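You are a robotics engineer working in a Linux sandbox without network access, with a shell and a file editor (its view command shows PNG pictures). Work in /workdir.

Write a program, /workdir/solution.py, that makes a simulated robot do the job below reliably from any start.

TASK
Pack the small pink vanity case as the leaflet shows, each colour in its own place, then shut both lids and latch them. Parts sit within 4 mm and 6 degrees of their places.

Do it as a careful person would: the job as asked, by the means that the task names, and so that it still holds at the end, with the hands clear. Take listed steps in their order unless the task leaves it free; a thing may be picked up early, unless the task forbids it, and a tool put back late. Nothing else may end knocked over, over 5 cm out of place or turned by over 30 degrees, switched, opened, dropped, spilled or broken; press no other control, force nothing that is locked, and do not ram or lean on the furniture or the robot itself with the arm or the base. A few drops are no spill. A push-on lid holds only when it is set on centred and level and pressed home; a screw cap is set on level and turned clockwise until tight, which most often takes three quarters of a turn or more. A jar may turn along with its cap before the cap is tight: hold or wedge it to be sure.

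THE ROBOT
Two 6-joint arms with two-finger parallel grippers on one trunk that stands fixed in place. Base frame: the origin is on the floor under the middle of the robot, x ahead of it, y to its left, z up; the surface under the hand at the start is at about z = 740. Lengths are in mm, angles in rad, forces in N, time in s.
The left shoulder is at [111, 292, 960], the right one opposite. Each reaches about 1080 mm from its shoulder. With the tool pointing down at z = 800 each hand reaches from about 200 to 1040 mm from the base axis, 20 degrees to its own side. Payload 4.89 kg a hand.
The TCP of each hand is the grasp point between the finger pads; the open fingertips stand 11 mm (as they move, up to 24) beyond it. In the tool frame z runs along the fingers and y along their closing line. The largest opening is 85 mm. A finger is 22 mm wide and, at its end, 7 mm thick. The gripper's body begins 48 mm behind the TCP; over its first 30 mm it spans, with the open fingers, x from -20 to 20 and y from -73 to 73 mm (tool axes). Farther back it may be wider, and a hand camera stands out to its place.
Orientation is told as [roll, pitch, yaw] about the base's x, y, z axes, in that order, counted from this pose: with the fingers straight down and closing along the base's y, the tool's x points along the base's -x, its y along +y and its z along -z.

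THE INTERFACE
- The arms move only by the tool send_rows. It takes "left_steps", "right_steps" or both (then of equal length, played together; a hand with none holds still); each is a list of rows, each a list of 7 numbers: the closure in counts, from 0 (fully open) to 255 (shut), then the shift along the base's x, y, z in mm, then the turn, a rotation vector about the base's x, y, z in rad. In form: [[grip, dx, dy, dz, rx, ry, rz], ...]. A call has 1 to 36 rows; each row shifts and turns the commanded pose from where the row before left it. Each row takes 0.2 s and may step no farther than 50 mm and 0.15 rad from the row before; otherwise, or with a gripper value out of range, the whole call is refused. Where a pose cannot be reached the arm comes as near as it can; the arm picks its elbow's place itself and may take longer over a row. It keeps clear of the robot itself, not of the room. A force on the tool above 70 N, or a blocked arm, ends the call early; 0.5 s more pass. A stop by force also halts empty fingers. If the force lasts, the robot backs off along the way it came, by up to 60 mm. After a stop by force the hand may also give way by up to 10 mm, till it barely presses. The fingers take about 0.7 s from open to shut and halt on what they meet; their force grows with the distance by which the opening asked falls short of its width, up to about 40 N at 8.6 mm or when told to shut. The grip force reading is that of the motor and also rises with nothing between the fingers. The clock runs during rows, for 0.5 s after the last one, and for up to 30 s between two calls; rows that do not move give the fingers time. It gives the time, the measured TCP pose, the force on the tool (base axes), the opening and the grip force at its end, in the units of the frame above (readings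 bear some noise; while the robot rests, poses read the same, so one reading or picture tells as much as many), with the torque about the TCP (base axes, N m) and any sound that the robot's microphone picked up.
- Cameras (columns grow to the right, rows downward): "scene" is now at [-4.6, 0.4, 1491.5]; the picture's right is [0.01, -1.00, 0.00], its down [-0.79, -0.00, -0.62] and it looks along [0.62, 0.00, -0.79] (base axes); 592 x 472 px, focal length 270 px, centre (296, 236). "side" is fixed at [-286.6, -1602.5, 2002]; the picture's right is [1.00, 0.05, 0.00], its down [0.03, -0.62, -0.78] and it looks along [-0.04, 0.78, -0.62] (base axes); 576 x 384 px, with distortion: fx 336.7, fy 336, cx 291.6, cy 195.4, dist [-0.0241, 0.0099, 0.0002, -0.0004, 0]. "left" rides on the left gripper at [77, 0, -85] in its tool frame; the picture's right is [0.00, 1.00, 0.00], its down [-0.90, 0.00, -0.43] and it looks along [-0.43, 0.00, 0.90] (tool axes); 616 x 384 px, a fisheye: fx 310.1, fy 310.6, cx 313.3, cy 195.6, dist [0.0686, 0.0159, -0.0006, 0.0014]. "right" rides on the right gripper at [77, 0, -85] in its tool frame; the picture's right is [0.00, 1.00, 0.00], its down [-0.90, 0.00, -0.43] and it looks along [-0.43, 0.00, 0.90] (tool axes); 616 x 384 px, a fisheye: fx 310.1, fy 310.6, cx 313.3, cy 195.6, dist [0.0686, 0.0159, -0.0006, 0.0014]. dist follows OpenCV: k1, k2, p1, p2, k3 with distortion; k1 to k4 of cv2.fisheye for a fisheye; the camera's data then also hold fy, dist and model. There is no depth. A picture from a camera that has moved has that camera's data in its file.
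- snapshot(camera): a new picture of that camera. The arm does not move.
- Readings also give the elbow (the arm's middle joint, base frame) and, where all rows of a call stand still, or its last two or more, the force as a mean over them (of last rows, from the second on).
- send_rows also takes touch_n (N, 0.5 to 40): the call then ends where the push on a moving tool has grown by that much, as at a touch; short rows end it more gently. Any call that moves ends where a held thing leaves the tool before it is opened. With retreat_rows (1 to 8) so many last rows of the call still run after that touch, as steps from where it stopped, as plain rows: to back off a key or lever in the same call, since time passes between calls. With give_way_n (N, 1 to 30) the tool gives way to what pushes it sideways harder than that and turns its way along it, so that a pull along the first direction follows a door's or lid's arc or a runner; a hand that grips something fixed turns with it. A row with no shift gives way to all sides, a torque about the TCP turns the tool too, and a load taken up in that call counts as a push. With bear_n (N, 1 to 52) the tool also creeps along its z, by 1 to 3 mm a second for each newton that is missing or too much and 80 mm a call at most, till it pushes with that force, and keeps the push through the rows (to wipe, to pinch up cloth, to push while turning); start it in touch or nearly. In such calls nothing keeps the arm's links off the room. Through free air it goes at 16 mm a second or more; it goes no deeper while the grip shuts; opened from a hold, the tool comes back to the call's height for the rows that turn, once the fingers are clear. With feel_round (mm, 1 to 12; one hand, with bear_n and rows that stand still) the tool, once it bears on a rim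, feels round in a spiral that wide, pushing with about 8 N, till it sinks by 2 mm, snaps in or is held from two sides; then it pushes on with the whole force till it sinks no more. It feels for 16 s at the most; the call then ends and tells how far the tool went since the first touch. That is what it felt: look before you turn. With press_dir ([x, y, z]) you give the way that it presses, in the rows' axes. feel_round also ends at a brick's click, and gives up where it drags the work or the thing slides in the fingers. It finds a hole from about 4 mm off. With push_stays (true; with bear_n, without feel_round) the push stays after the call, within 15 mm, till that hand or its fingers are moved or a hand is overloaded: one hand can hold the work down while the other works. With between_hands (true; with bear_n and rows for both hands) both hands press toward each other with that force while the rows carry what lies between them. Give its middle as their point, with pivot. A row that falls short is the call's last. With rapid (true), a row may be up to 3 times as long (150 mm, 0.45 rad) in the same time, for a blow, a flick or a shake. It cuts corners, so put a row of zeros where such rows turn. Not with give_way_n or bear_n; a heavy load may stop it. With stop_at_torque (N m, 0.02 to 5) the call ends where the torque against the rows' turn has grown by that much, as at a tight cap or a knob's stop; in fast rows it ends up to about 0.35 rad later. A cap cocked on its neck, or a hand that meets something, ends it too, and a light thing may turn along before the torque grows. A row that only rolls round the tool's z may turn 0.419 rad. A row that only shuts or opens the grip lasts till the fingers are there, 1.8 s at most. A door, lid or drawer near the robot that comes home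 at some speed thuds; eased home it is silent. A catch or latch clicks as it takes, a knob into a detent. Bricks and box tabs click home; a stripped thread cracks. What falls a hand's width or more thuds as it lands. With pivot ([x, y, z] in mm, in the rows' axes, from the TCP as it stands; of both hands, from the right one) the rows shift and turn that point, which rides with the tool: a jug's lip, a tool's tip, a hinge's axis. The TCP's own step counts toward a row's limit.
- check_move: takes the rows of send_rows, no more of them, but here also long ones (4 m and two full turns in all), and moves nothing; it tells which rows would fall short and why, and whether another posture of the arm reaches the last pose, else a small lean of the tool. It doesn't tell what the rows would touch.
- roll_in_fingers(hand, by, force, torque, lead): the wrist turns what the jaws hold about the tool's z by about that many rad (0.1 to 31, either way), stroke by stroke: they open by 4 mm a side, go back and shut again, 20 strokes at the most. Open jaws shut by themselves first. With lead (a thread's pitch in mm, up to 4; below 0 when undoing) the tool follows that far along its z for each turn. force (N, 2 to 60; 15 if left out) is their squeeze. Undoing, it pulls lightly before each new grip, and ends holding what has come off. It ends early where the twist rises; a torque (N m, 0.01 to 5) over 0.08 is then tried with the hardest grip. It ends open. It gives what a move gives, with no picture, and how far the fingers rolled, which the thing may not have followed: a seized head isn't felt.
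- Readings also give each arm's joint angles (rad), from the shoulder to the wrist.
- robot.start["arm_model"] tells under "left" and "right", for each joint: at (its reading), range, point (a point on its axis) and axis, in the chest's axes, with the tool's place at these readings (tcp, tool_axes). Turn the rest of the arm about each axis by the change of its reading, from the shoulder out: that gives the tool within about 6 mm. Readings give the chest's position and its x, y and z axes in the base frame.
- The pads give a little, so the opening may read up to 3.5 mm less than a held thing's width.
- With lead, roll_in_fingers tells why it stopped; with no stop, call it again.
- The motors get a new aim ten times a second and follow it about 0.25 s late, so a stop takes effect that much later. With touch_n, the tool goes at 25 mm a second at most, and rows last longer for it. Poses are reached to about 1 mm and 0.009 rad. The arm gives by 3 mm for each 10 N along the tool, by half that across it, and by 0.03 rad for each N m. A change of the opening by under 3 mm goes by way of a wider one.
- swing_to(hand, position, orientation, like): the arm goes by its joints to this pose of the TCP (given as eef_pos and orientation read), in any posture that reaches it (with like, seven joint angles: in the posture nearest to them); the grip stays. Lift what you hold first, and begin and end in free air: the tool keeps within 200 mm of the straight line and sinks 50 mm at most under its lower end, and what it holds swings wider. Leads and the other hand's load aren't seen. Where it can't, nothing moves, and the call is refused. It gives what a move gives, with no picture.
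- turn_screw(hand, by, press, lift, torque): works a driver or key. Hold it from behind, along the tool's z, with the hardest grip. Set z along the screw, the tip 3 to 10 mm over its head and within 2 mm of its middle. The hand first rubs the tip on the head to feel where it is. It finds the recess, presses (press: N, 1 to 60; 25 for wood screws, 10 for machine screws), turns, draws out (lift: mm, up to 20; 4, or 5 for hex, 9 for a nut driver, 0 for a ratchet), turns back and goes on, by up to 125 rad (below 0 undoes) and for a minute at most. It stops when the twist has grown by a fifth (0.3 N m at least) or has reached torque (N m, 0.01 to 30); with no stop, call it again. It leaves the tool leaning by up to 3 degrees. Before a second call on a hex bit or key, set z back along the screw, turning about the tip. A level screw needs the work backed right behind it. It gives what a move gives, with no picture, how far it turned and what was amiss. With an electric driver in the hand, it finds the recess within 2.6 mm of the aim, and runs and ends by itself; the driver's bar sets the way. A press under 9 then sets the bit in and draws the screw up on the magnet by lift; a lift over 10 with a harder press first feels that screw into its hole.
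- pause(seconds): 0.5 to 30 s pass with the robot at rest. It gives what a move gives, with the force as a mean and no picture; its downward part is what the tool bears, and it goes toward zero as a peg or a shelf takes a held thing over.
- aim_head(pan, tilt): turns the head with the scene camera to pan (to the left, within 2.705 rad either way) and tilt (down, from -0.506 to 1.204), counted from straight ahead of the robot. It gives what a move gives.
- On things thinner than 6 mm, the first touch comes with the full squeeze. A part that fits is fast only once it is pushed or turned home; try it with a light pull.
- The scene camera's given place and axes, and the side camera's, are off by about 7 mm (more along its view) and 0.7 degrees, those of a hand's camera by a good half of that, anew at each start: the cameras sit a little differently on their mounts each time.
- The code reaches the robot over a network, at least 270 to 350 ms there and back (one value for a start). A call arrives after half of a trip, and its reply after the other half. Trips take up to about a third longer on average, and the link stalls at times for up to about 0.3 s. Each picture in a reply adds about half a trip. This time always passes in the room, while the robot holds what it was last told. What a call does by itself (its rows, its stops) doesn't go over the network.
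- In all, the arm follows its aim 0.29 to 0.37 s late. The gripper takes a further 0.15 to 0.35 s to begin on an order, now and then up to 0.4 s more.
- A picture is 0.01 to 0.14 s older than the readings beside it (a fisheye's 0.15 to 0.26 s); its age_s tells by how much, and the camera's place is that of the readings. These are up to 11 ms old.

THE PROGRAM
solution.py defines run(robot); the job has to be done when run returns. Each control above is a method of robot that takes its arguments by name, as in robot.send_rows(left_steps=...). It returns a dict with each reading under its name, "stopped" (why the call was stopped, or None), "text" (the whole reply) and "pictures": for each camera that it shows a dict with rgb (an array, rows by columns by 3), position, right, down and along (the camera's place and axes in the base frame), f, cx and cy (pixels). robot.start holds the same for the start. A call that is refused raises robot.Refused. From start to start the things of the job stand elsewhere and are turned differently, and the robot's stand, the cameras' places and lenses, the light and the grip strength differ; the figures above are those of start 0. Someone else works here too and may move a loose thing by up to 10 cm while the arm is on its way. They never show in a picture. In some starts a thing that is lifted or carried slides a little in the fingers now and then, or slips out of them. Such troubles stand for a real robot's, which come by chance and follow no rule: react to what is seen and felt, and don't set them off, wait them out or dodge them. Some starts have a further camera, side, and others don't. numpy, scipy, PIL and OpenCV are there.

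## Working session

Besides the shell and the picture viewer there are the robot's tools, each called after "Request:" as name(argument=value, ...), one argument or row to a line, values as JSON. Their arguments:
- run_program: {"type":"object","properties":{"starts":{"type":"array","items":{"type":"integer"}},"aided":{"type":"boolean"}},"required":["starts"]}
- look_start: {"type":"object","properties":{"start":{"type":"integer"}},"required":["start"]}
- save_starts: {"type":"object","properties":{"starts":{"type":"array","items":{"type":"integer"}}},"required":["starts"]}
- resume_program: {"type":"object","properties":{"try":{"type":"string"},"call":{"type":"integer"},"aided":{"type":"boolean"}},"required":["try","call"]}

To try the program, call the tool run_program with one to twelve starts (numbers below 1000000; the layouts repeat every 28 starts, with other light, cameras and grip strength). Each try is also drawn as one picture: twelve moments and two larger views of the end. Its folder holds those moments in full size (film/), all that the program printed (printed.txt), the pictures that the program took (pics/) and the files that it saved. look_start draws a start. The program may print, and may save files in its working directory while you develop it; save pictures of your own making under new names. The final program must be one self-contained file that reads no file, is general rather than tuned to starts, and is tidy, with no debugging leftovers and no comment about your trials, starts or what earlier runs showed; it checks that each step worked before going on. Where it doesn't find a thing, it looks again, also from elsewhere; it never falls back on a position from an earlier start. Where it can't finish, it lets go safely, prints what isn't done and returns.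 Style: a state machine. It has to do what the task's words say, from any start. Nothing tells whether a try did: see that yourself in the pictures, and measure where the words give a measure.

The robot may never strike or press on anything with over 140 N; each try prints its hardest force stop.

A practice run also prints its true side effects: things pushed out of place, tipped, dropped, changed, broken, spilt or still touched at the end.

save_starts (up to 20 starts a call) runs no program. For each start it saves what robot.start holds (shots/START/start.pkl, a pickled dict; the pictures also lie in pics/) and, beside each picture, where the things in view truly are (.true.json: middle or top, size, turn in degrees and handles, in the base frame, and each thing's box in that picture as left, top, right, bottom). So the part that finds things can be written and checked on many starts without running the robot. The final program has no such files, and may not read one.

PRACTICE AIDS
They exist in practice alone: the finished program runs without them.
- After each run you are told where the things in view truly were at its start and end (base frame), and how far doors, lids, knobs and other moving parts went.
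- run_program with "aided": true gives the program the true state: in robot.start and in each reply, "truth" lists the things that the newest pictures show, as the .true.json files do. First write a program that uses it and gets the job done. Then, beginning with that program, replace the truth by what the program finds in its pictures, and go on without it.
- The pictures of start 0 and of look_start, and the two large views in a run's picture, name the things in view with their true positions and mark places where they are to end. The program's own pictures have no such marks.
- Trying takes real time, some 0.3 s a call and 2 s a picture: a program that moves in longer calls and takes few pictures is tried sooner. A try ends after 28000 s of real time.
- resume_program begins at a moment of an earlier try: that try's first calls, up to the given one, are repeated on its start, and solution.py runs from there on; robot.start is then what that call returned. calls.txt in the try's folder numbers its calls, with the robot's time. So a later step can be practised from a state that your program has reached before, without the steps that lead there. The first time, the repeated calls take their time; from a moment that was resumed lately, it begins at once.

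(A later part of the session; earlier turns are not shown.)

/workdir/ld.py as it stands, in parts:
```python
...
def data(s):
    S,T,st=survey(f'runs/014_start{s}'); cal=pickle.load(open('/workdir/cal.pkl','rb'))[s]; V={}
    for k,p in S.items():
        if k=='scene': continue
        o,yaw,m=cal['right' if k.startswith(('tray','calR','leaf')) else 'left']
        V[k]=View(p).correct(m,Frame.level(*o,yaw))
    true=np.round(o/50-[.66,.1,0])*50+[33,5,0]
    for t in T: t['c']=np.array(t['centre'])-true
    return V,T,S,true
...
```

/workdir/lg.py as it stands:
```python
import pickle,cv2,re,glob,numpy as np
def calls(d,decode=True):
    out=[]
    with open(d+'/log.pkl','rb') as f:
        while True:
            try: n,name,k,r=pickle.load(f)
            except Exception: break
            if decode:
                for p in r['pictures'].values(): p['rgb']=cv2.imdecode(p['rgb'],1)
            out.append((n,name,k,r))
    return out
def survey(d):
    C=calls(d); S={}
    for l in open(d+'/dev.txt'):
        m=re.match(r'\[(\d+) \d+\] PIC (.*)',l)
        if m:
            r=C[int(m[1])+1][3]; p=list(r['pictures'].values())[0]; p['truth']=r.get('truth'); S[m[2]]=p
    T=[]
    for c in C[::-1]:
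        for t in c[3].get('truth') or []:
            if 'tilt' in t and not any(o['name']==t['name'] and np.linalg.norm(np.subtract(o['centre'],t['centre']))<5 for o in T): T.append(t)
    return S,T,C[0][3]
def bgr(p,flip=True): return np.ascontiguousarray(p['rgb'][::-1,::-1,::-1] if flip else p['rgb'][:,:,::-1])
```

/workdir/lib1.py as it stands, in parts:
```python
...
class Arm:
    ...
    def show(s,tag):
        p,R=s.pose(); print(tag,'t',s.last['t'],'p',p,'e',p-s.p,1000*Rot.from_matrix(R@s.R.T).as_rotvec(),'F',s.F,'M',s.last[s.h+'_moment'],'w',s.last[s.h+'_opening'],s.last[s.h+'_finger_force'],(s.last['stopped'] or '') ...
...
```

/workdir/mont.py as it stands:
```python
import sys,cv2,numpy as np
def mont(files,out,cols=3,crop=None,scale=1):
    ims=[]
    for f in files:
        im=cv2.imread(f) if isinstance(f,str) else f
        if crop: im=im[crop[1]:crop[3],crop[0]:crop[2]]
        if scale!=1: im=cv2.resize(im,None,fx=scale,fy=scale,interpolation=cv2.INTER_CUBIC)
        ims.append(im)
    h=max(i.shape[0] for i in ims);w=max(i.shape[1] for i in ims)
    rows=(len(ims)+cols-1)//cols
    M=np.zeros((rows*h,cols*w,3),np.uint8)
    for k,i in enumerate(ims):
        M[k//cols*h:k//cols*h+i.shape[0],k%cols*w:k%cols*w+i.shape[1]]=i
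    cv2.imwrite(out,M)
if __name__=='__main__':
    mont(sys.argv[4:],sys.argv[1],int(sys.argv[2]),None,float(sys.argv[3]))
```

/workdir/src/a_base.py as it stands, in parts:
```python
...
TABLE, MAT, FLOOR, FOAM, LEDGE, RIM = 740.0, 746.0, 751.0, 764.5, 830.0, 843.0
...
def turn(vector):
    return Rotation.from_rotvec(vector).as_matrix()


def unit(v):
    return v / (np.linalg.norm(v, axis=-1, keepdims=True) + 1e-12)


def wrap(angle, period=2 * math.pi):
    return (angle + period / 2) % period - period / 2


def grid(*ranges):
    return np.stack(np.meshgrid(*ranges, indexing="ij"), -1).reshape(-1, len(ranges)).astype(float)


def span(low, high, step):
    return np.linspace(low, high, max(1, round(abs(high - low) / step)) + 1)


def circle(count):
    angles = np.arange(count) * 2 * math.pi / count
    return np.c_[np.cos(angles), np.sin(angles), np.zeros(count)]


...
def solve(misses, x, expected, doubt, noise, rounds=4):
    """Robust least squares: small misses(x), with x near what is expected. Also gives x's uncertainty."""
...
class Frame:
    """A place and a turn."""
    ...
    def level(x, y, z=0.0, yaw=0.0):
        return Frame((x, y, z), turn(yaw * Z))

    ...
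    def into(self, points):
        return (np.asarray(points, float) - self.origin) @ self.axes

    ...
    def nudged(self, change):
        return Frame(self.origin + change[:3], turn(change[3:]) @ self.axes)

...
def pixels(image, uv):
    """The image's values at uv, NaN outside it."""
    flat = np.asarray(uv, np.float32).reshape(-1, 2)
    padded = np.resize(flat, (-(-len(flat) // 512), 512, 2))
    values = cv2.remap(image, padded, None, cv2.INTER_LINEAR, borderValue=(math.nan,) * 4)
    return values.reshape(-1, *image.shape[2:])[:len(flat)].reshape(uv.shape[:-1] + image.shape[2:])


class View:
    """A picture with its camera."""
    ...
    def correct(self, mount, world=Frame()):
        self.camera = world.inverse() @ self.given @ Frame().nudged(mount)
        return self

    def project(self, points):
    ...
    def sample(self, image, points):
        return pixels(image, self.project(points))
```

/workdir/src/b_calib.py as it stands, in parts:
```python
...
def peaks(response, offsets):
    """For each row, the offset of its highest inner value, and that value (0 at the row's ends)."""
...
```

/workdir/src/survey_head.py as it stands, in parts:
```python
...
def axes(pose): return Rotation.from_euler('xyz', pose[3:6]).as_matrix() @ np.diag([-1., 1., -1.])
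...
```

View /workdir/v/a.png

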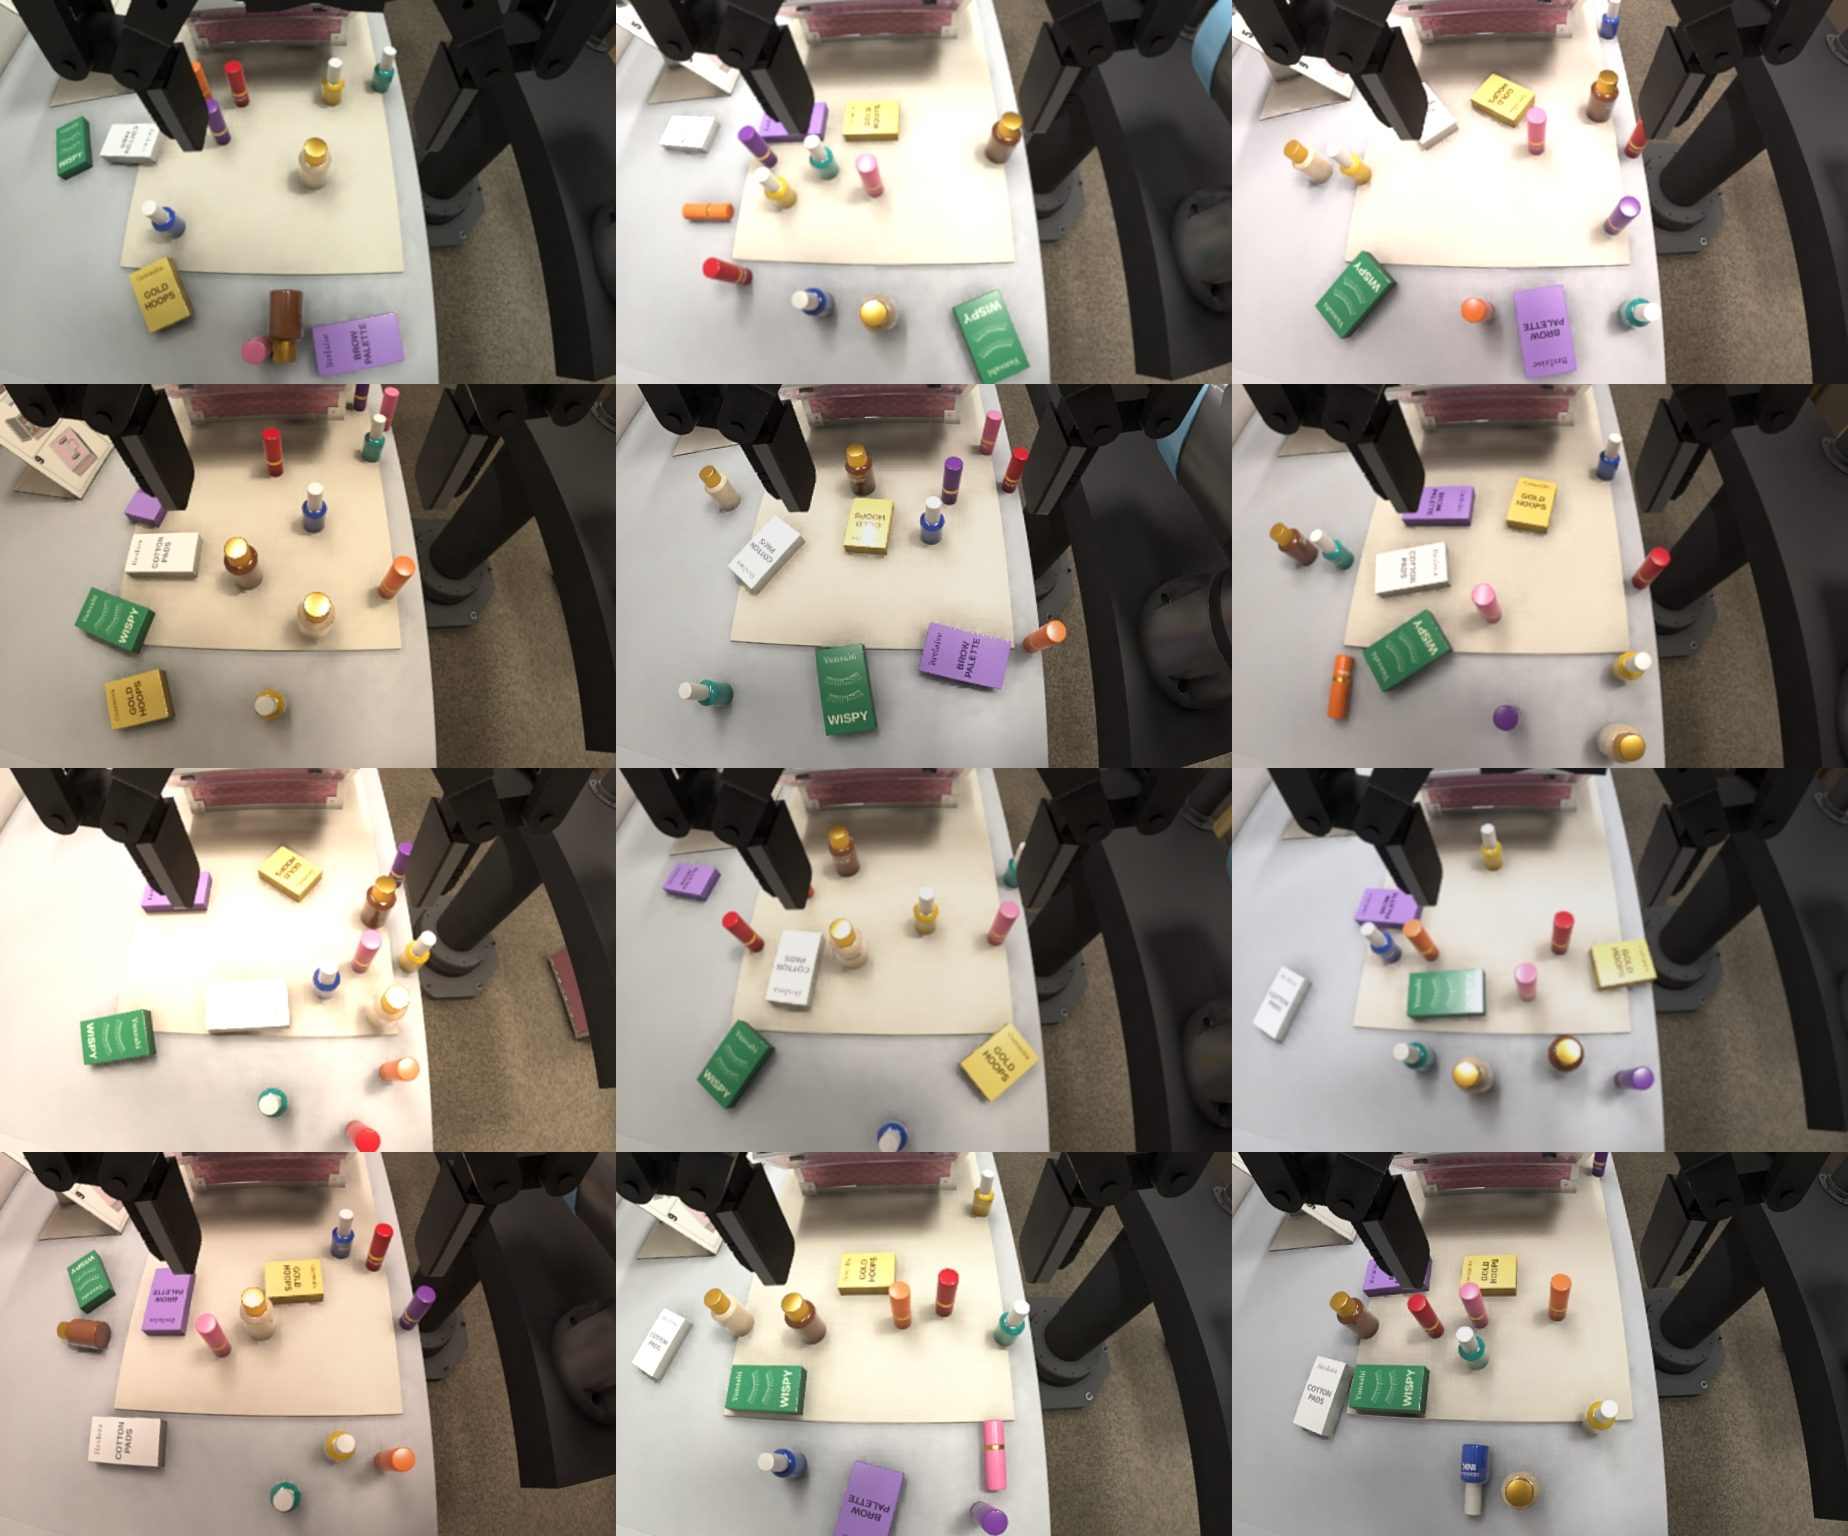

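```bash
cd /workdir; export OMP_NUM_THREADS=1 OPENBLAS_NUM_THREADS=1; cat > t3.py <<'E'
from ld import *
for s in (28,31,34,37):
    V,T,S,true=data(s)
    for nm,P in (('mat',grid(span(-60,60,10),span(290,330,10),[746])),('foam',grid((-25,25),span(-60,60,5),[FOAM])),('leaf',grid([330],span(230,260,10),[740]))):
        print(s,nm,[(k[:6],int(np.nanmedian(v.sample(v.grey,P)))) for k,v in V.items() if k.startswith(('item','calL','close')) and np.isfinite(v.sample(v.grey,P)).mean()>.7 and np.nanmedian(v.sample(v.grey,P))>50])
E
python t3.py
```

```text
28 mat [('item0', 228), ('item1', 217), ('calL1', 122), ('itemB0', 208), ('itemB1', 177), ('itemB2', 225), ('itemB3', 231), ('close ', 232), ('close ', 191)]
28 foam [('item0', 89), ('calL0', 80), ('calL1', 81), ('calL2', 73), ('calL3', 82), ('itemB1', 86), ('itemB2', 93), ('itemB3', 92)]
28 leaf [('item0', 111), ('item1', 110), ('itemB0', 129), ('itemB3', 129), ('close ', 109)]
31 mat [('item0', 188), ('item1', 209), ('calL1', 54), ('itemB0', 182), ('itemB1', 141), ('itemB2', 193), ('itemB3', 185), ('close ', 174), ('close ', 206)]
31 foam [('item0', 72), ('calL0', 69), ('calL1', 67), ('calL2', 68), ('calL3', 69), ('itemB1', 70), ('itemB2', 82), ('itemB3', 74)]
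31 leaf [('item0', 149), ('item1', 171), ('calL3', 173), ('itemB0', 179), ('itemB3', 150), ('close ', 165), ('close ', 151)]
34 mat [('item0', 254), ('item1', 254), ('calL1', 157), ('itemB0', 246), ('itemB1', 244), ('itemB2', 253), ('itemB3', 254), ('close ', 254), ('close ', 253), ('close ', 248)]
34 foam [('item0', 125), ('calL0', 108), ('calL1', 103), ('calL2', 101), ('calL3', 95), ('itemB1', 121), ('itemB2', 125), ('itemB3', 130), ('close ', 105)]
34 leaf [('item0', 251), ('item1', 249), ('itemB0', 252), ('itemB3', 248)]
37 mat [('item0', 193), ('item1', 199), ('calL1', 119), ('itemB0', 184), ('itemB1', 171), ('itemB2', 197), ('itemB3', 232), ('close ', 169), ('close ', 181)]
37 foam [('item0', 90), ('calL0', 81), ('calL1', 73), ('calL2', 74), ('calL3', 85), ('itemB1', 83), ('itemB2', 89), ('itemB3', 96)]
37 leaf [('item0', 209), ('item1', 208), ('calL3', 202), ('itemB0', 190), ('itemB3', 225), ('close ', 193), ('close ', 214), ('close ', 199)]
```

```bash
cd /workdir; export OMP_NUM_THREADS=1 OPENBLAS_NUM_THREADS=1; cat > src/c_things.py <<'E'

# hue and its half width in degrees, then the ranges of saturation and of brightness (the table's is 1)
COLOURS = {
    "red": (-2, 9, 0.48, 1.0, 0.35, 2.0), "pink": (-17, 13, 0.22, 0.52, 0.5, 2.0),
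    "purple": (-80, 18, 0.25, 1.0, 0.25, 2.0), "orange": (22, 8, 0.52, 1.0, 0.58, 2.0),
    "teal": (170, 17, 0.2, 1.0, 0.28, 2.0), "yellow": (47, 9, 0.38, 1.0, 0.45, 2.0),
    "blue": (227, 16, 0.18, 1.0, 0.28, 2.0), "cream": (35, 12, 0.13, 0.43, 0.58, 2.0),
    "brown": (21, 13, 0.3, 1.0, 0.22, 0.75), "gold": (39, 6, 0.52, 1.0, 0.35, 2.0),
    "green": (143, 12, 0.24, 1.0, 0.22, 2.0), "lilac": (-86, 16, 0.14, 0.48, 0.38, 2.0),
    "white": (0, 360, -1.0, 0.2, 0.8, 3.0), "grey": (0, 360, -1.0, 0.23, 0.42, 3.0),
    "dark": (0, 360, -1.0, 0.3, -1.0, 0.62), "rose": (-14, 18, 0.14, 0.5, 0.42, 2.0),
}


def ramp(value, middle, width):
    return np.clip(0.5 + (value - middle) / width, 0, 1)


def foam_gain(views, case):
    """The gain for each colour that makes the foam grey and the table about 1."""
    spots = case.out(grid((-55, -25, 25, 55), span(-50, 50, 5), [FOAM]))
    foam = np.nanmedian(np.concatenate([view.sample(view.rgb, spots) for view in views]), 0)
    return np.array([0.415, 0.402, 0.42]) / foam


class ColourView(View):
    """A hand camera's picture in the case's frame, with the colours evened out."""

    def __init__(self, picture, mount, case, gain):
        super().__init__(picture)
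        self.correct(mount, case)
        self.even = cv2.GaussianBlur(np.minimum(self.rgb * gain, 252 * gain.min()).astype(np.float32), (0, 0), 0.6)
        self.hsv = cv2.cvtColor(self.even, cv2.COLOR_RGB2HSV)
        black = ((self.hsv[..., 2] < 0.27) & (self.hsv[..., 1] < 0.35)).astype(np.uint8)
        black[:len(black) // 2] = 0
        self.open = 1 - cv2.dilate(cv2.morphologyEx(black, cv2.MORPH_OPEN, np.ones((7, 7))), np.ones((5, 5))) * 1.0
        self.maps = {}

    def like(self, colour):
        """How much each pixel looks like that colour."""
        if colour not in self.maps:
            hue, width, s0, s1, v0, v1 = COLOURS[colour]
            h, s, v = cv2.split(self.hsv)
            self.maps[colour] = (ramp(-abs(wrap(h - hue, 360)), -width, 8) * ramp(s, s0, 0.1) * ramp(-s, -s1, 0.1)
                                 * ramp(v, v0, 0.14) * ramp(-v, -v1, 0.14)).astype(np.float16)
        return self.maps[colour].astype(np.float32)

    def sees(self, points, blockers):
        """Which points are in the picture, and hidden neither by the fingers nor by these solids."""
        seen = self.sample(self.open, points) > 0.5
        for solid in blockers:
            seen &= ~solid.hides(points, self.camera.origin)
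        return seen


class Block:
    """A box-shaped solid."""

    def __init__(self, xs, ys, zs, frame=Frame()):
        self.low, self.high = np.sort([xs, ys, zs], axis=1).T.astype(float)
        self.frame = frame

    def moved(self, frame):
        return Block(*zip(self.low, self.high), frame @ self.frame)

    def corners(self):
        return self.frame.out(grid(*zip(self.low, self.high)))

    def distance(self, points):
        q = self.frame.into(points)
        gap = np.maximum(self.low - q, q - self.high)
        return np.linalg.norm(np.maximum(gap, 0), axis=-1) + np.minimum(gap.max(-1), 0)

    def hides(self, points, eye):
        q = self.frame.into(points)
        way = self.frame.into(eye) - q + 1e-9
        a, b = (self.low - q) / way, (self.high - q) / way
        return np.maximum(np.minimum(a, b).max(-1), 0.01) < np.minimum(np.maximum(a, b).min(-1), 1)


class Rod:
    """A round solid along its frame's z."""

    def __init__(self, zs, radii, frame=Frame()):
        self.zs, self.radii, self.frame = zs, radii, frame

    def moved(self, frame):
        return Rod(self.zs, self.radii, frame @ self.frame)

    def corners(self):
        return self.frame.out(np.concatenate([circle(24) * r + z * Z for z, r in zip(self.zs, self.radii)]))

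    def distance(self, points):
        q = self.frame.into(points)
        side = np.hypot(q[..., 0], q[..., 1]) - max(self.radii)
        end = np.maximum(self.zs[0] - q[..., 2], q[..., 2] - self.zs[-1])
        return np.hypot(np.maximum(side, 0), np.maximum(end, 0)) + np.minimum(np.maximum(side, end), 0)


class Thing:
    """A part to pack: its pieces from the bottom up with their colours, and its place in the case."""

    def __init__(self, name, kind, pieces, place):
        self.name, self.kind, self.pieces, self.place = name, kind, pieces, place
        self.hulls = [piece.corners() for piece, _ in pieces]
        self.half = np.concatenate(self.hulls).max(0)
        self.frame, self.views, self.packed = None, [], False

    def solids(self, frame=None):
        return [piece.moved(frame or self.frame) for piece, _ in self.pieces]

    def outline(self, view, frame, spacing=3.0):
        """The pieces' visible outlines: points in the thing's frame, outward normals in the picture, pieces."""
        eye = frame.into(view.camera.origin)[2]
        found, nearer = [], []
        for i in sorted(range(len(self.hulls)), key=lambda i: abs(self.hulls[i][:, 2].mean() - eye)):
            uv = view.project(frame.out(self.hulls[i]))
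            order = cv2.convexHull(uv.astype(np.float32), returnPoints=False)[:, 0]
            order = np.r_[order, order[0]]
            sides = np.diff(uv[order], axis=0)
            lengths = np.r_[0, np.cumsum(np.linalg.norm(sides, axis=1))]
            count = int(np.clip(lengths[-1] / spacing, 4, 270 / spacing))
            along = (np.arange(count) + 0.5) * lengths[-1] / count
            points = np.stack([np.interp(along, lengths, c) for c in self.hulls[i][order].T], 1)
            normals = unit(sides[:, ::-1] * (1, -1))
            at, keep = view.project(frame.out(points)), np.ones(count, bool)
            for corners, outward in nearer:
                keep &= ((at[:, None] - corners) * outward).sum(-1).max(1) > 1
            nearer.append((uv[order[:-1]], normals))
            found.append((points[keep], normals[np.searchsorted(lengths, along) - 1][keep], np.full(keep.sum(), i)))
        return [np.concatenate(column) for column in zip(*found)]

    def evidence(self, view, uv, normals, pieces, gap):
        """How much the picture shows an edge at uv, with the piece's colour inside it."""
        normals = normals.reshape(len(uv), *[1] * (uv.ndim - 2), 2)
        inside, outside = (pixels(view.even, uv + side * gap * normals) for side in (-1, 1))
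        contrast = np.linalg.norm(inside - outside, axis=-1) / (inside + outside + 0.4).mean(-1)
        likeness = np.zeros(contrast.shape)
        for i in set(pieces):
            likeness[pieces == i] = pixels(view.like(self.pieces[i][1]), (uv - max(gap, 2) * normals)[pieces == i])
        return np.nan_to_num(contrast), np.nan_to_num(likeness)

    def match(self, views, frame, blockers, shifts=np.zeros((1, 3)), gap=1.5):
        """How well the pictures show the thing at each shift from frame, and how many pictures' worth they show."""
        total, worth = np.zeros(len(shifts)), 0.0
        for view in views:
            if not np.isfinite(view.sample(view.grey, frame.origin)):
                continue
            points, normals, pieces = self.outline(view, frame, 2 * gap)
            points = frame.out(points)
            seen = view.sees(points, blockers)
            if seen.mean() > 0.3:
                uv = view.project(points[seen, None] + shifts)
                contrast, likeness = self.evidence(view, uv, normals[seen], pieces[seen], gap)
                total += (np.clip(contrast / 0.1 - 0.15, 0, 1) * likeness).sum(0) / len(seen)
                worth += seen.mean()
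        return total / (worth + 0.25), worth

    def refine(self, views, frame, blockers, doubt, basis=np.eye(3), reaches=(5, 3, 2)):
        """Lays the outline onto the pictures' edges. doubt: how far frame may shift and turn, in basis's axes."""
        def placed(x):
            return frame.nudged(np.r_[basis @ x[:3], basis @ x[3:]])

        def misses(x):
            now = placed(x)
            return np.concatenate([((view.project(now.out(points)) - uv) * normals).sum(1)
                                   for view, points, uv, normals in edges])

        x = np.zeros(6)
        for reach in reaches:
            edges, now, offsets = [], placed(x), span(-reach, reach, 0.5)
            for view in views:
                points, normals, pieces = self.outline(view, now)
                uv = view.project(now.out(points))
                contrast, likeness = self.evidence(view, uv[:, None] + normals[:, None] * offsets[:, None],
                                                   normals, pieces, 0.8)
                rough, strength = peaks(contrast * (0.1 + likeness) * (1 - 0.4 * (offsets / reach) ** 2), offsets)
                found = peaks(np.where(abs(offsets - rough[:, None]) < 1.6, contrast, 0), offsets)[0]
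                good = (strength > 0.015) & view.sees(now.out(points), blockers)
                edges.append((view, points[good], (uv + normals * found[:, None])[good], normals[good]))
            x = solve(misses, x, np.zeros(6), np.array(doubt, float) / 3, 0.2 * reach, 1)[0]
        return placed(x)


def lipstick(colour, hole):
    pieces = [(Rod((-36, -11), (10.6, 10.6)), colour), (Rod((-11, -6), (10.6, 10.6)), "gold"),
              (Rod((-6, 36), (10.6, 10.6)), colour)]
    return Thing(colour + " lip colour", "tube", pieces, Frame.level(*HOLES[hole][:2], FLOOR + 36))


def lacquer(colour, hole):
    pieces = [(Rod((-36, -1, 4), (14, 14, 9)), colour), (Rod((4, 36), (8.5, 7.6)), "grey")]
    return Thing(colour + " nail lacquer", "tube", pieces, Frame.level(*HOLES[hole][:2], FLOOR + 36))


def tint(colour, hole):
    pieces = [(Rod((-36.5, 10.5, 14.5), (17.6, 17.6, 12.5)), colour), (Rod((14.5, 36.5), (12, 12)), "gold")]
    return Thing(colour + " skin tint", "tube", pieces, Frame.level(*HOLES[hole][:2], FLOOR + 36.5))


def box(colour, length, back, left):
    xs = (-length / 2, length / 2)
    pieces = [(Block(xs, (-26, 26), (-10, 9.9)), "grey" if colour == "white" else colour),
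              (Block(xs, (-26, 26), (9.9, 10)), colour)]
    return Thing(colour + " box", "box", pieces, Frame.level(57.7 * back, 42.3 * left, LEDGE + 13))


def lid_frame(side, angle):
    """The hinge of the left (1) or right (-1) lid."""
    return Frame((0, 97 * side, RIM), turn(-side * angle * X))


OPEN = math.radians(135)
WALLS = ([Block((119.5 * s, 125 * s), (-95, 95), (MAT, RIM)) for s in (1, -1)]
         + [Block((-125, 125), (89.5 * s, 95 * s), (MAT, RIM)) for s in (1, -1)]
         + [Block((111 * s, 120 * s), (-90, 90), (LEDGE - 5, LEDGE)) for s in (1, -1)])
LIDS = {s: Block((-125, 125), (0, -97 * s), (0, 35), lid_frame(s, OPEN)) for s in (1, -1)}


def resting_frames(thing, x, y, floor):
    """The ways in which the thing may rest at x, y."""
    if thing.kind != "tube":
        return [Frame.level(x, y, floor + thing.half[2], yaw) for yaw in np.arange(15) * math.pi / 15]
    lying = [Frame((x, y, floor + thing.half[0]), turn(yaw * Z) @ turn(QUARTER * Y))
             for yaw in np.arange(20) * math.pi / 10]
    return [Frame.level(x, y, floor + thing.half[2])] + lying


def colour_spots(views, colour, area, heights, blockers, blur):
    """The middles of the patches of this colour that the pictures agree on, the strongest first."""
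    xs, ys = span(*area[0], 5), span(*area[1], 5)
    points = grid(xs, ys, heights)
    total, count = np.zeros(len(points)), np.zeros(len(points))
    for view in views:
        like = view.like(colour)
        if colour == "white":
            like *= ramp(cv2.morphologyEx(cv2.dilate(view.even[..., 2], np.ones((5, 5))), cv2.MORPH_TOPHAT,
                                          np.ones((61, 61))), 0.05, 0.08)
        seen = view.sees(points, blockers)
        total += seen * np.nan_to_num(view.sample(like, points))
        count += seen
    agreed = ((total / (count + 0.5)) ** 2).reshape(len(xs), len(ys), -1).max(2)
    agreed = cv2.GaussianBlur(agreed, (0, 0), blur / 5)
    tops = np.argwhere((agreed == cv2.dilate(agreed, np.ones((7, 7)))) & (agreed > 0.02))
    return [(xs[i], ys[j]) for i, j in sorted(tops, key=lambda top: -agreed[tuple(top)])]


def settle(thing, views, frames, blockers, reach=12):
    """The best fit that starts near one of these frames, with its score."""
    shifts = grid(span(-reach, reach, 4), span(-reach, reach, 4), [0])
    near = sorted((view for view in views if view.sees(frames[0].origin, blockers)),
                  key=lambda view: np.linalg.norm(view.camera.origin - frames[0].origin))[:3]
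    starts = []
    for frame in frames:
        scores = thing.match(near, frame, blockers, shifts, 3.0)[0]
        starts.append((scores.max(), Frame(frame.origin + shifts[scores.argmax()], frame.axes)))
    fits = []
    for _, frame in sorted(starts, key=lambda start: -start[0])[:2] + starts[:thing.kind == "tube"]:
        standing = thing.kind == "tube" and frame.axes[2, 2] > 0.9
        doubt = (10, 10, 4) + ((0.005, 0.005, 1e-4) if standing else (0.03, 0.03, 0.3))
        frame = thing.refine(views, frame, blockers, doubt, reaches=(6, 4, 3, 2))
        fits.append((thing.match(views, frame, blockers)[0][0], frame))
    return max(fits, key=lambda fit: fit[0])


def locate(thing, views, area, blockers, others, floor=(TABLE + MAT) / 2):
    """Searches the area for the thing, away from the other things. Gives the best score and frame."""
    best = 0.0, None
    heights = floor + (np.array([12, 26, 50]) if thing.kind == "tube" else np.array([2 * thing.half[2]]))
    colours = [colour for _, colour in thing.pieces if colour not in ("grey", "cream")]
    if thing.pieces[0][1] == "cream":
        heights[-1] += 12
    spots = colour_spots(views, colours[0], area, heights, blockers, 7 if thing.kind == "tube" else 16)
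    taken = [solid for other in others for solid in other.solids()]
    spots = [spot for spot in spots if not any(solid.distance(np.r_[spot, solid.frame.origin[2]]) < 2 for solid in taken)]
    for x, y in spots[:4]:
        score, frame = settle(thing, views, resting_frames(thing, x, y, floor), blockers, 20 if "tint" in thing.name else 12)
        if score > best[0] and not any(solid.distance(frame.origin) < 5 for solid in taken):
            best = score, frame
        if best[0] > 0.62:
            break
    return best

E
python - <<'E'
s=open('/workdir/ld.py').read()
s=s.replace("""        V[k]=View(p).correct(m,Frame.level(*o,yaw))""","""        h='R' if k.startswith(('tray','calR','leaf')) else 'L'
        if h not in G: G[h]=foam_gain([View(S[f'cal{h}{i}']).correct(m) for i in range(4)],Frame.level(*o,yaw))
        V[k]=ColourView(p,m,Frame.level(*o,yaw),G[h])""").replace("; V={}","; V={};G={}")
s+='''
def draw(v,things,frames=None,scale=1):
    im=cv2.resize(v.rgb[:,:,::-1].astype(np.uint8),None,fx=scale,fy=scale,interpolation=cv2.INTER_CUBIC)
    for i,t in enumerate(things):
        f=frames[i] if frames else t.frame
        if f is None: continue
        for u in v.project(f.out(t.outline(v,f)[0])):
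            if abs(u).max()<2000: cv2.circle(im,tuple(int(round(c)) for c in (u+.5)*scale-.5),0 if scale<2 else 1,(255,0,0),-1)
    return im[::-1,::-1]
def items():
    return [box('green',90,1,1),box('yellow',70,1,-1),box('lilac',90,-1,1)]+[lipstick(c,i) for i,c in enumerate(('red','pink','purple','orange'))]+[lacquer(c,4+i) for i,c in enumerate(('teal','yellow','blue'))]+[tint('brown',8),tint('cream',7),box('white',90,-1,-1)]
TN={'green box':'wispy','yellow box':'hoop','lilac box':'brow','white box':'cotton'}
def errs(t,f,T):
    key=TN.get(t.name) or [w for w in('lip','nail','tint','tray','divider') if w in t.name][0]
    tr=min((x for x in T if key in x['name']),key=lambda x:np.linalg.norm(x['c']-f.origin))
    tilt=np.degrees(np.arccos(np.clip(f.axes[2,2],-1,1)))
    dy=0 if t.kind=='tube' else wrap(np.degrees(f.yaw)-tr['yaw']-(0 if key=='divider' else 90),180)
    return np.r_[f.origin-tr['c'],tilt-tr['tilt'],dy]
'''
open('/workdir/ld.py','w').write(s)
E
cat > t4.py <<'E'
from ld import *
B=WALLS+list(LIDS.values())
for s in map(int,sys.argv[1:]):
    V,T,S,true=data(s); vs=[v for k,v in V.items() if k.startswith('item')]; I=items(); t0=time.time(); o=[]
    for t in I:
        sc,f=locate(t,vs,((-230,380),(-130,630)),B,[x for x in I if x.frame]); t.frame=f
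        e=errs(t,f,T) if f else np.ones(5)*99
        o.append('%.2f'%sc)
        if abs(e[:3]).max()>1.8 or abs(e[3:]).max()>2.5 or sc<.5: print('   ',t.name,'%.2f'%sc,e,f and f.origin, f and '%.1f'%t.match(vs,f,B)[1])
    print(s,'%.1fs'%(time.time()-t0),*o)
    mont([draw(v,I) for v in vs],f'v/s{s}.png',3)
E
timeout 550 python t4.py 28 29 30 31 32 33
```

```text
    green box 0.77 [-0.73  0.78  1.86  2.03  1.17] [293.27 279.78 751.86] 4.5
    red lip colour 0.48 [ 0.05 -0.25  1.34  0.15  0.  ] [ 32.05 212.75 783.34] 4.8
    pink lip colour 0.49 [-0.06 -0.38  1.71  0.12  0.  ] [-13.06 526.62 777.71] 3.8
    purple lip colour 0.35 [ 0.29 -0.15  1.32  0.13  0.  ] [ 52.29 274.85 783.32] 5.3
    blue nail lacquer 0.64 [-0.08 -0.19  2.21  0.14  0.  ] [ 99.92 397.81 784.21] 4.9
    brown skin tint 0.42 [-0.14  0.14  1.85  2.8   0.  ] [-37.14 505.14 759.85] 3.7
28 37.3s 0.77 0.83 0.81 0.48 0.49 0.35 0.68 0.61 0.61 0.64 0.42 0.64 0.80
    yellow box 0.10 [-17.98  -8.99   0.48   0.98 -88.07] [-17.98 257.01 756.48] 5.3
    lilac box 0.39 [-0.07 -0.36  0.27  0.51 -0.12] [109.93 263.64 756.27] 4.9
    red lip colour 0.67 [0.12 0.47 2.13 0.24 0.  ] [149.12 470.47 778.13] 4.0
    pink lip colour 0.40 [0.17 0.06 2.35 0.08 0.  ] [ -7.83 360.06 784.35] 5.8
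    purple lip colour 0.40 [-0.13  0.07  0.53  0.22  0.  ] [136.87 318.07 782.53] 5.0
    teal nail lacquer 0.63 [0.1  0.16 2.32 0.02 0.  ] [ 53.1  333.16 784.32] 5.0
    yellow nail lacquer 0.55 [-0.06  0.17  2.44  0.1   0.  ] [103.94 371.17 784.44] 4.9
    blue nail lacquer 0.76 [-0.31  0.25  2.51  0.08  0.  ] [ 47.69 494.25 778.51] 4.0
    brown skin tint 0.42 [ 0.42 -0.34  1.78  0.14  0.  ] [-162.58  308.66  783.78] 4.8
    cream skin tint 0.50 [-0.31  0.09  2.3   0.17  0.  ] [-20.31 503.09 778.3 ] 3.7
    white box 0.45 [-21.   -15.74   1.51   2.41 -89.23] [270.   251.26 751.51] 4.7
29 28.6s 0.70 0.10 0.39 0.67 0.40 0.40 0.59 0.63 0.55 0.76 0.42 0.50 0.45
    yellow box 0.31 [ 0.41 -0.18 -0.5   1.03  0.83] [-20.59 231.82 755.5 ] 4.8
    pink lip colour 0.44 [ 0.2  -0.21  0.71  0.12  0.  ] [-64.8  301.79 782.71] 5.0
    purple lip colour 0.28 [-0.22 -0.29  1.68  0.09  0.  ] [-152.22  404.71  783.68] 3.0
    orange lip colour 0.44 [0.38 0.02 0.16 0.16 0.  ] [ -7.62 497.02 776.16] 3.8
    teal nail lacquer 0.72 [ 0.12 -0.38  2.5   0.12  0.  ] [-165.88  502.62  778.5 ] 3.6
    brown skin tint 0.45 [ 0.27 -0.02  1.43  0.08  0.  ] [-149.73  245.98  783.43] 4.6
    white box 0.53 [-3.46  4.37 -0.53  0.3   0.11] [ 81.54 256.37 755.47] 4.7
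30 24.6s 0.75 0.31 0.76 0.51 0.44 0.28 0.44 0.72 0.55 0.76 0.45 0.57 0.53
    green box 0.47 [20.34 -5.47  0.45  0.7   0.51] [182.34 418.53 756.45] 4.8
    purple lip colour 0.32 [ 0.34 -0.09 -0.23  0.14  0.  ] [-152.66   60.91  781.77] 2.7
31 29.5s 0.47 0.85 0.69 0.54 0.60 0.32 0.50 0.63 0.76 0.60 0.58 0.56 0.86
    purple lip colour 0.37 [0.32 0.03 0.35 0.11 0.  ] [-99.68 250.03 782.35] 5.0
    cream skin tint 0.67 [-0.27  0.22  2.37  0.12  0.  ] [225.73 243.22 778.37] 4.5
32 28.5s 0.78 0.53 0.83 0.53 0.51 0.37 0.51 0.80 0.51 0.60 0.58 0.67 0.88
    purple lip colour 0.71 [ 0.62 -0.1   2.25  0.22  0.  ] [-37.38 514.9  778.25] 3.9
    teal nail lacquer 0.75 [ 0.12 -0.41  2.1   0.14  0.  ] [196.12 334.59 778.1 ] 4.9
    yellow nail lacquer 0.66 [ 0.07 -0.26  1.88  0.09  0.  ] [-159.93  467.74  777.88] 3.8
    brown skin tint 0.44 [0.78 0.17 1.44 0.25 0.  ] [264.78 325.17 777.44] 4.0
    cream skin tint 0.49 [ 0.04 -0.5   1.71  0.18  0.  ] [-144.96  543.5   777.71] 3.3
33 25.6s 0.69 0.72 0.70 0.65 0.53 0.71 0.74 0.75 0.66 0.67 0.44 0.49 0.88
```

View /workdir/v/s29.png

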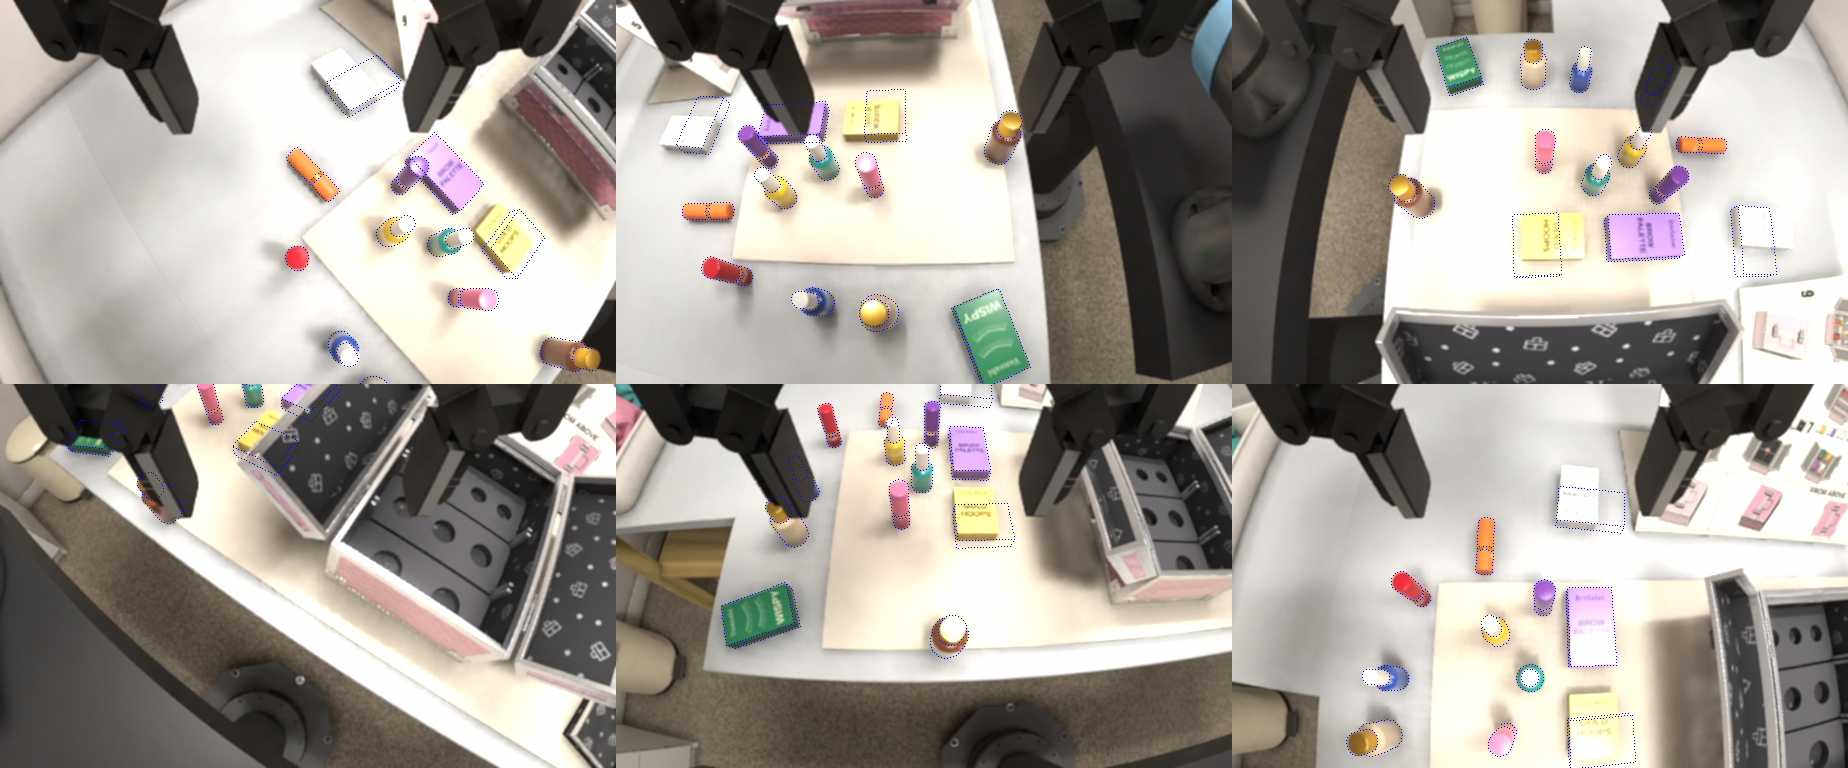

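```bash
cd /workdir; export OMP_NUM_THREADS=1 OPENBLAS_NUM_THREADS=1; timeout 300 python -m cProfile -s tottime t4.py 31 | head -22 | cut -c1-150
```

```text
    green box 0.47 [20.34 -5.47  0.45  0.7   0.51] [182.34 418.53 756.45] 4.8
    purple lip colour 0.32 [ 0.34 -0.09 -0.23  0.14  0.  ] [-152.66   60.91  781.77] 2.7
31 36.2s 0.47 0.85 0.69 0.54 0.60 0.32 0.50 0.63 0.76 0.60 0.58 0.56 0.86
         3384496 function calls (3369756 primitive calls) in 39.178 seconds

   Ordered by: internal time

   ncalls  tottime  percall  cumtime  percall filename:lineno(function)
    18919    8.986    0.000    8.986    0.000 {method 'astype' of 'numpy.ndarray' objects}
   133007    5.403    0.000    5.403    0.000 {method 'reduce' of 'numpy.ufunc' objects}
    28528    3.215    0.000    8.816    0.000 c_things.py:74(hides)
    37298    2.715    0.000    3.297    0.000 a_base.py:117(project)
     3416    1.823    0.001    6.812    0.002 c_things.py:112(outline)
    99411    1.734    0.000    1.789    0.000 a_base.py:80(into)
     3272    1.208    0.000   13.321    0.004 c_things.py:133(evidence)
    19780    1.113    0.000    1.113    0.000 {remap}
    19780    0.762    0.000    1.141    0.000 fromnumeric.py:1533(resize)
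    20467    0.666    0.000    0.881    0.000 _index_tricks_impl.py:344(__getitem__)
    33940    0.527    0.000    0.550    0.000 a_base.py:77(out)
       21    0.501    0.024    0.835    0.040 c_things.py:29(__init__)
    19780    0.407    0.000    2.934    0.000 a_base.py:93(pixels)
       71    0.362    0.005   14.424    0.203 c_things.py:159(refine)
```

```bash
cd /workdir; export OMP_NUM_THREADS=1 OPENBLAS_NUM_THREADS=1; python - <<'E'
s=open('src/c_things.py').read()
s=s.replace('''ramp(-v, -v1, 0.14)).astype(np.float16)
        return self.maps[colour].astype(np.float32)''','''ramp(-v, -v1, 0.14))
        return self.maps[colour]''')
s=s.replace('''            self.maps[colour] = (ramp(-abs(wrap(h - hue, 360)), -width, 8) * ramp(s, s0, 0.1) * ramp(-s, -s1, 0.1)
''','''            self.maps[colour] = (ramp(-abs(wrap(h - hue, 360)), -width - 6 * self.glare, 8)
                                 * ramp(s, s0 * (1 - 0.4 * self.glare), 0.1) * ramp(-s, -s1, 0.1)
''')
s=s.replace("        self.maps = {}\n","        self.glare = ramp(self.rgb.max(2), 240, 20)\n        self.maps = {}\n")
s=s.replace("np.ones((5, 5))) * 1.0","np.ones((5, 5))).astype(np.float32)")
s=s.replace('"green": (143','"lemon": (51, 11, 0.33, 1.0, 0.42, 2.0), "green": (143').replace('"purple": (-80, 18, 0.25, 1.0, 0.25, 2.0)','"purple": (-76, 24, 0.2, 1.0, 0.2, 2.0)')
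s=s.replace('''        return np.linalg.norm(np.maximum(gap, 0), axis=-1) + np.minimum(gap.max(-1), 0)''','''        return np.sqrt(np.maximum(gap, 0) ** 2 @ np.ones(3)) + np.minimum(largest(gap), 0)''')
s=s.replace('''np.maximum(np.minimum(a, b).max(-1), 0.01) < np.minimum(np.maximum(a, b).min(-1), 1)''','''np.maximum(largest(np.minimum(a, b)), 0.01) < np.minimum(-largest(-np.maximum(a, b)), 1)''')
s=s.replace('''def foam_gain''','''def largest(v):
    return np.maximum(np.maximum(v[..., 0], v[..., 1]), v[..., 2])


def foam_gain''')
s=s.replace('''contrast = np.linalg.norm(inside - outside, axis=-1) / (inside + outside + 0.4).mean(-1)''','''contrast = np.sqrt((inside - outside) ** 2 @ np.ones(3)) / ((inside + outside) @ np.ones(3) / 3 + 0.4)''')
s=s.replace('''    shifts = grid(span(-reach, reach, 4), span(-reach, reach, 4), [0])''','''    shifts = grid(span(-reach, reach, 4.5), span(-reach, reach, 4.5), [0])''')
s=s.replace('''blockers, 20 if "tint" in thing.name else 12)''','''blockers, reach)''')
s=s.replace('''    for x, y in spots[:4]:''','''    reach = 36 if thing.kind == "box" else 27 if thing.pieces[0][1] == "cream" else 18
    for x, y in spots[:4]:''')
s=s.replace('''LIDS = {''','''BODY = Block((-125, 125), (-95, 95), (MAT, RIM))
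LIDS = {''')
open('src/c_things.py','w').write(s)
s=open('src/a_base.py').read()
s=s.replace('''    flat = np.asarray(uv, np.float32).reshape(-1, 2)
    padded = np.resize(flat, (-(-len(flat) // 512), 512, 2))
    values = cv2.remap(image, padded, None, cv2.INTER_LINEAR, borderValue=(math.nan,) * 4)
    return values.reshape(-1, *image.shape[2:])[:len(flat)].reshape(uv.shape[:-1] + image.shape[2:])''','''    count = uv.size // 2
    padded = np.zeros((count // 64 + 1, 64, 2), np.float32)
    padded.reshape(-1, 2)[:count] = uv.reshape(-1, 2)
    values = cv2.remap(image, padded, None, cv2.INTER_LINEAR, borderValue=(math.nan,) * 4)
    return values.reshape(-1, *image.shape[2:])[:count].reshape(uv.shape[:-1] + image.shape[2:])''')
open('src/a_base.py','w').write(s)
E
sed -i "s/box('yellow',70/box('lemon',70/; s/'yellow box'/'lemon box'/" ld.py; sed -i 's/B=WALLS+/B=[BODY]+/' t4.py
cat >> t4.py <<'E'
    pickle.dump({t.name:(t.frame.origin,t.frame.axes) for t in I if t.frame},open(f'v/f{s}.pkl','wb'))
E
sed -i 's/abs(e\[:3\]).max()>1.8/abs(e[:3]*[1,1,.5]).max()>1.5/; s/sc<.5:/sc<.4:/' t4.py
(timeout 550 python t4.py 28 29 30 31 32 33 > o1.txt &  timeout 550 python t4.py 34 35 36 37 38 39 >o2.txt; wait); cat o1.txt o2.txt
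```

```text
    brown skin tint 0.42 [-0.1   0.15  1.77  2.7   0.  ] [-37.1  505.15 759.77] 3.7
28 14.4s 0.77 0.77 0.81 0.50 0.49 0.49 0.68 0.61 0.61 0.64 0.42 0.65 0.80
    white box 0.65 [-0.2   0.71  2.22  2.51  0.16] [290.8  267.71 752.22] 4.6
29 19.6s 0.70 0.44 0.47 0.67 0.44 0.48 0.75 0.63 0.58 0.76 0.42 0.50 0.65
    purple lip colour 0.39 [-0.15 -0.24  1.9   0.08  0.  ] [-152.15  404.76  783.9 ] 3.1
30 22.3s 0.75 0.69 0.76 0.55 0.46 0.39 0.47 0.72 0.61 0.76 0.45 0.59 0.74
31 17.9s 0.70 0.86 0.69 0.59 0.62 0.42 0.51 0.63 0.76 0.60 0.59 0.56 0.86
32 22.1s 0.78 0.69 0.83 0.53 0.51 0.48 0.51 0.80 0.51 0.60 0.59 0.67 0.88
33 17.9s 0.69 0.74 0.71 0.66 0.53 0.75 0.75 0.75 0.66 0.67 0.44 0.50 0.88
    green box 0.73 [ 0.04  0.85 -1.32 -2.81 -0.08] [157.04 461.85 753.68] 4.6
    lemon box 0.23 [ 2.77 -0.06 -3.07  5.1  -4.9 ] [-41.23 237.94 752.93] 4.7
    lilac box 0.23 [-0.18 -0.15 -0.72  0.62  0.09] [109.82 263.85 755.28] 4.8
    pink lip colour 0.31 [-0.54  0.07  0.97  0.05  0.  ] [-129.54  366.07  782.97] 4.0
    cream skin tint 0.40 [-0.37  0.24  1.55  0.09  0.  ] [-149.37  425.24  783.55] 3.3
    white box 0.31 [-180.15 -409.23   -9.69    0.58   86.01] [-180.15    8.77  746.31] 2.7
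34 15.7s 0.73 0.23 0.23 0.54 0.31 0.56 0.43 0.77 0.76 0.51 0.45 0.40 0.31
35 17.1s 0.77 0.80 0.82 0.46 0.42 0.48 0.53 0.76 0.54 0.84 0.54 0.57 0.82
    red lip colour 0.36 [-0.2  -0.18  0.7   0.01  0.  ] [-88.2  342.82 782.7 ] 4.0
    purple lip colour 0.64 [ 0.16 -0.26  3.14  0.16  0.  ] [-157.84  502.74  779.14] 3.3
    brown skin tint 0.36 [ 0.07 -0.33  2.29  0.1   0.  ] [-88.93 475.67 778.29] 3.0
36 20.6s 0.49 0.60 0.57 0.36 0.43 0.64 0.55 0.60 0.67 0.56 0.36 0.43 0.81
37 23.8s 0.77 0.73 0.62 0.44 0.47 0.72 0.53 0.81 0.71 0.61 0.53 0.56 0.82
    red lip colour 0.39 [ 0.08 -0.12  0.49  0.08  0.  ] [-94.92 313.88 782.49] 5.0
38 18.6s 0.59 0.58 0.81 0.39 0.64 0.63 0.64 0.51 0.59 0.80 0.63 0.65 0.85
39 19.3s 0.63 0.68 0.60 0.60 0.44 0.52 0.65 0.62 0.67 0.89 0.49 0.68 0.76
```

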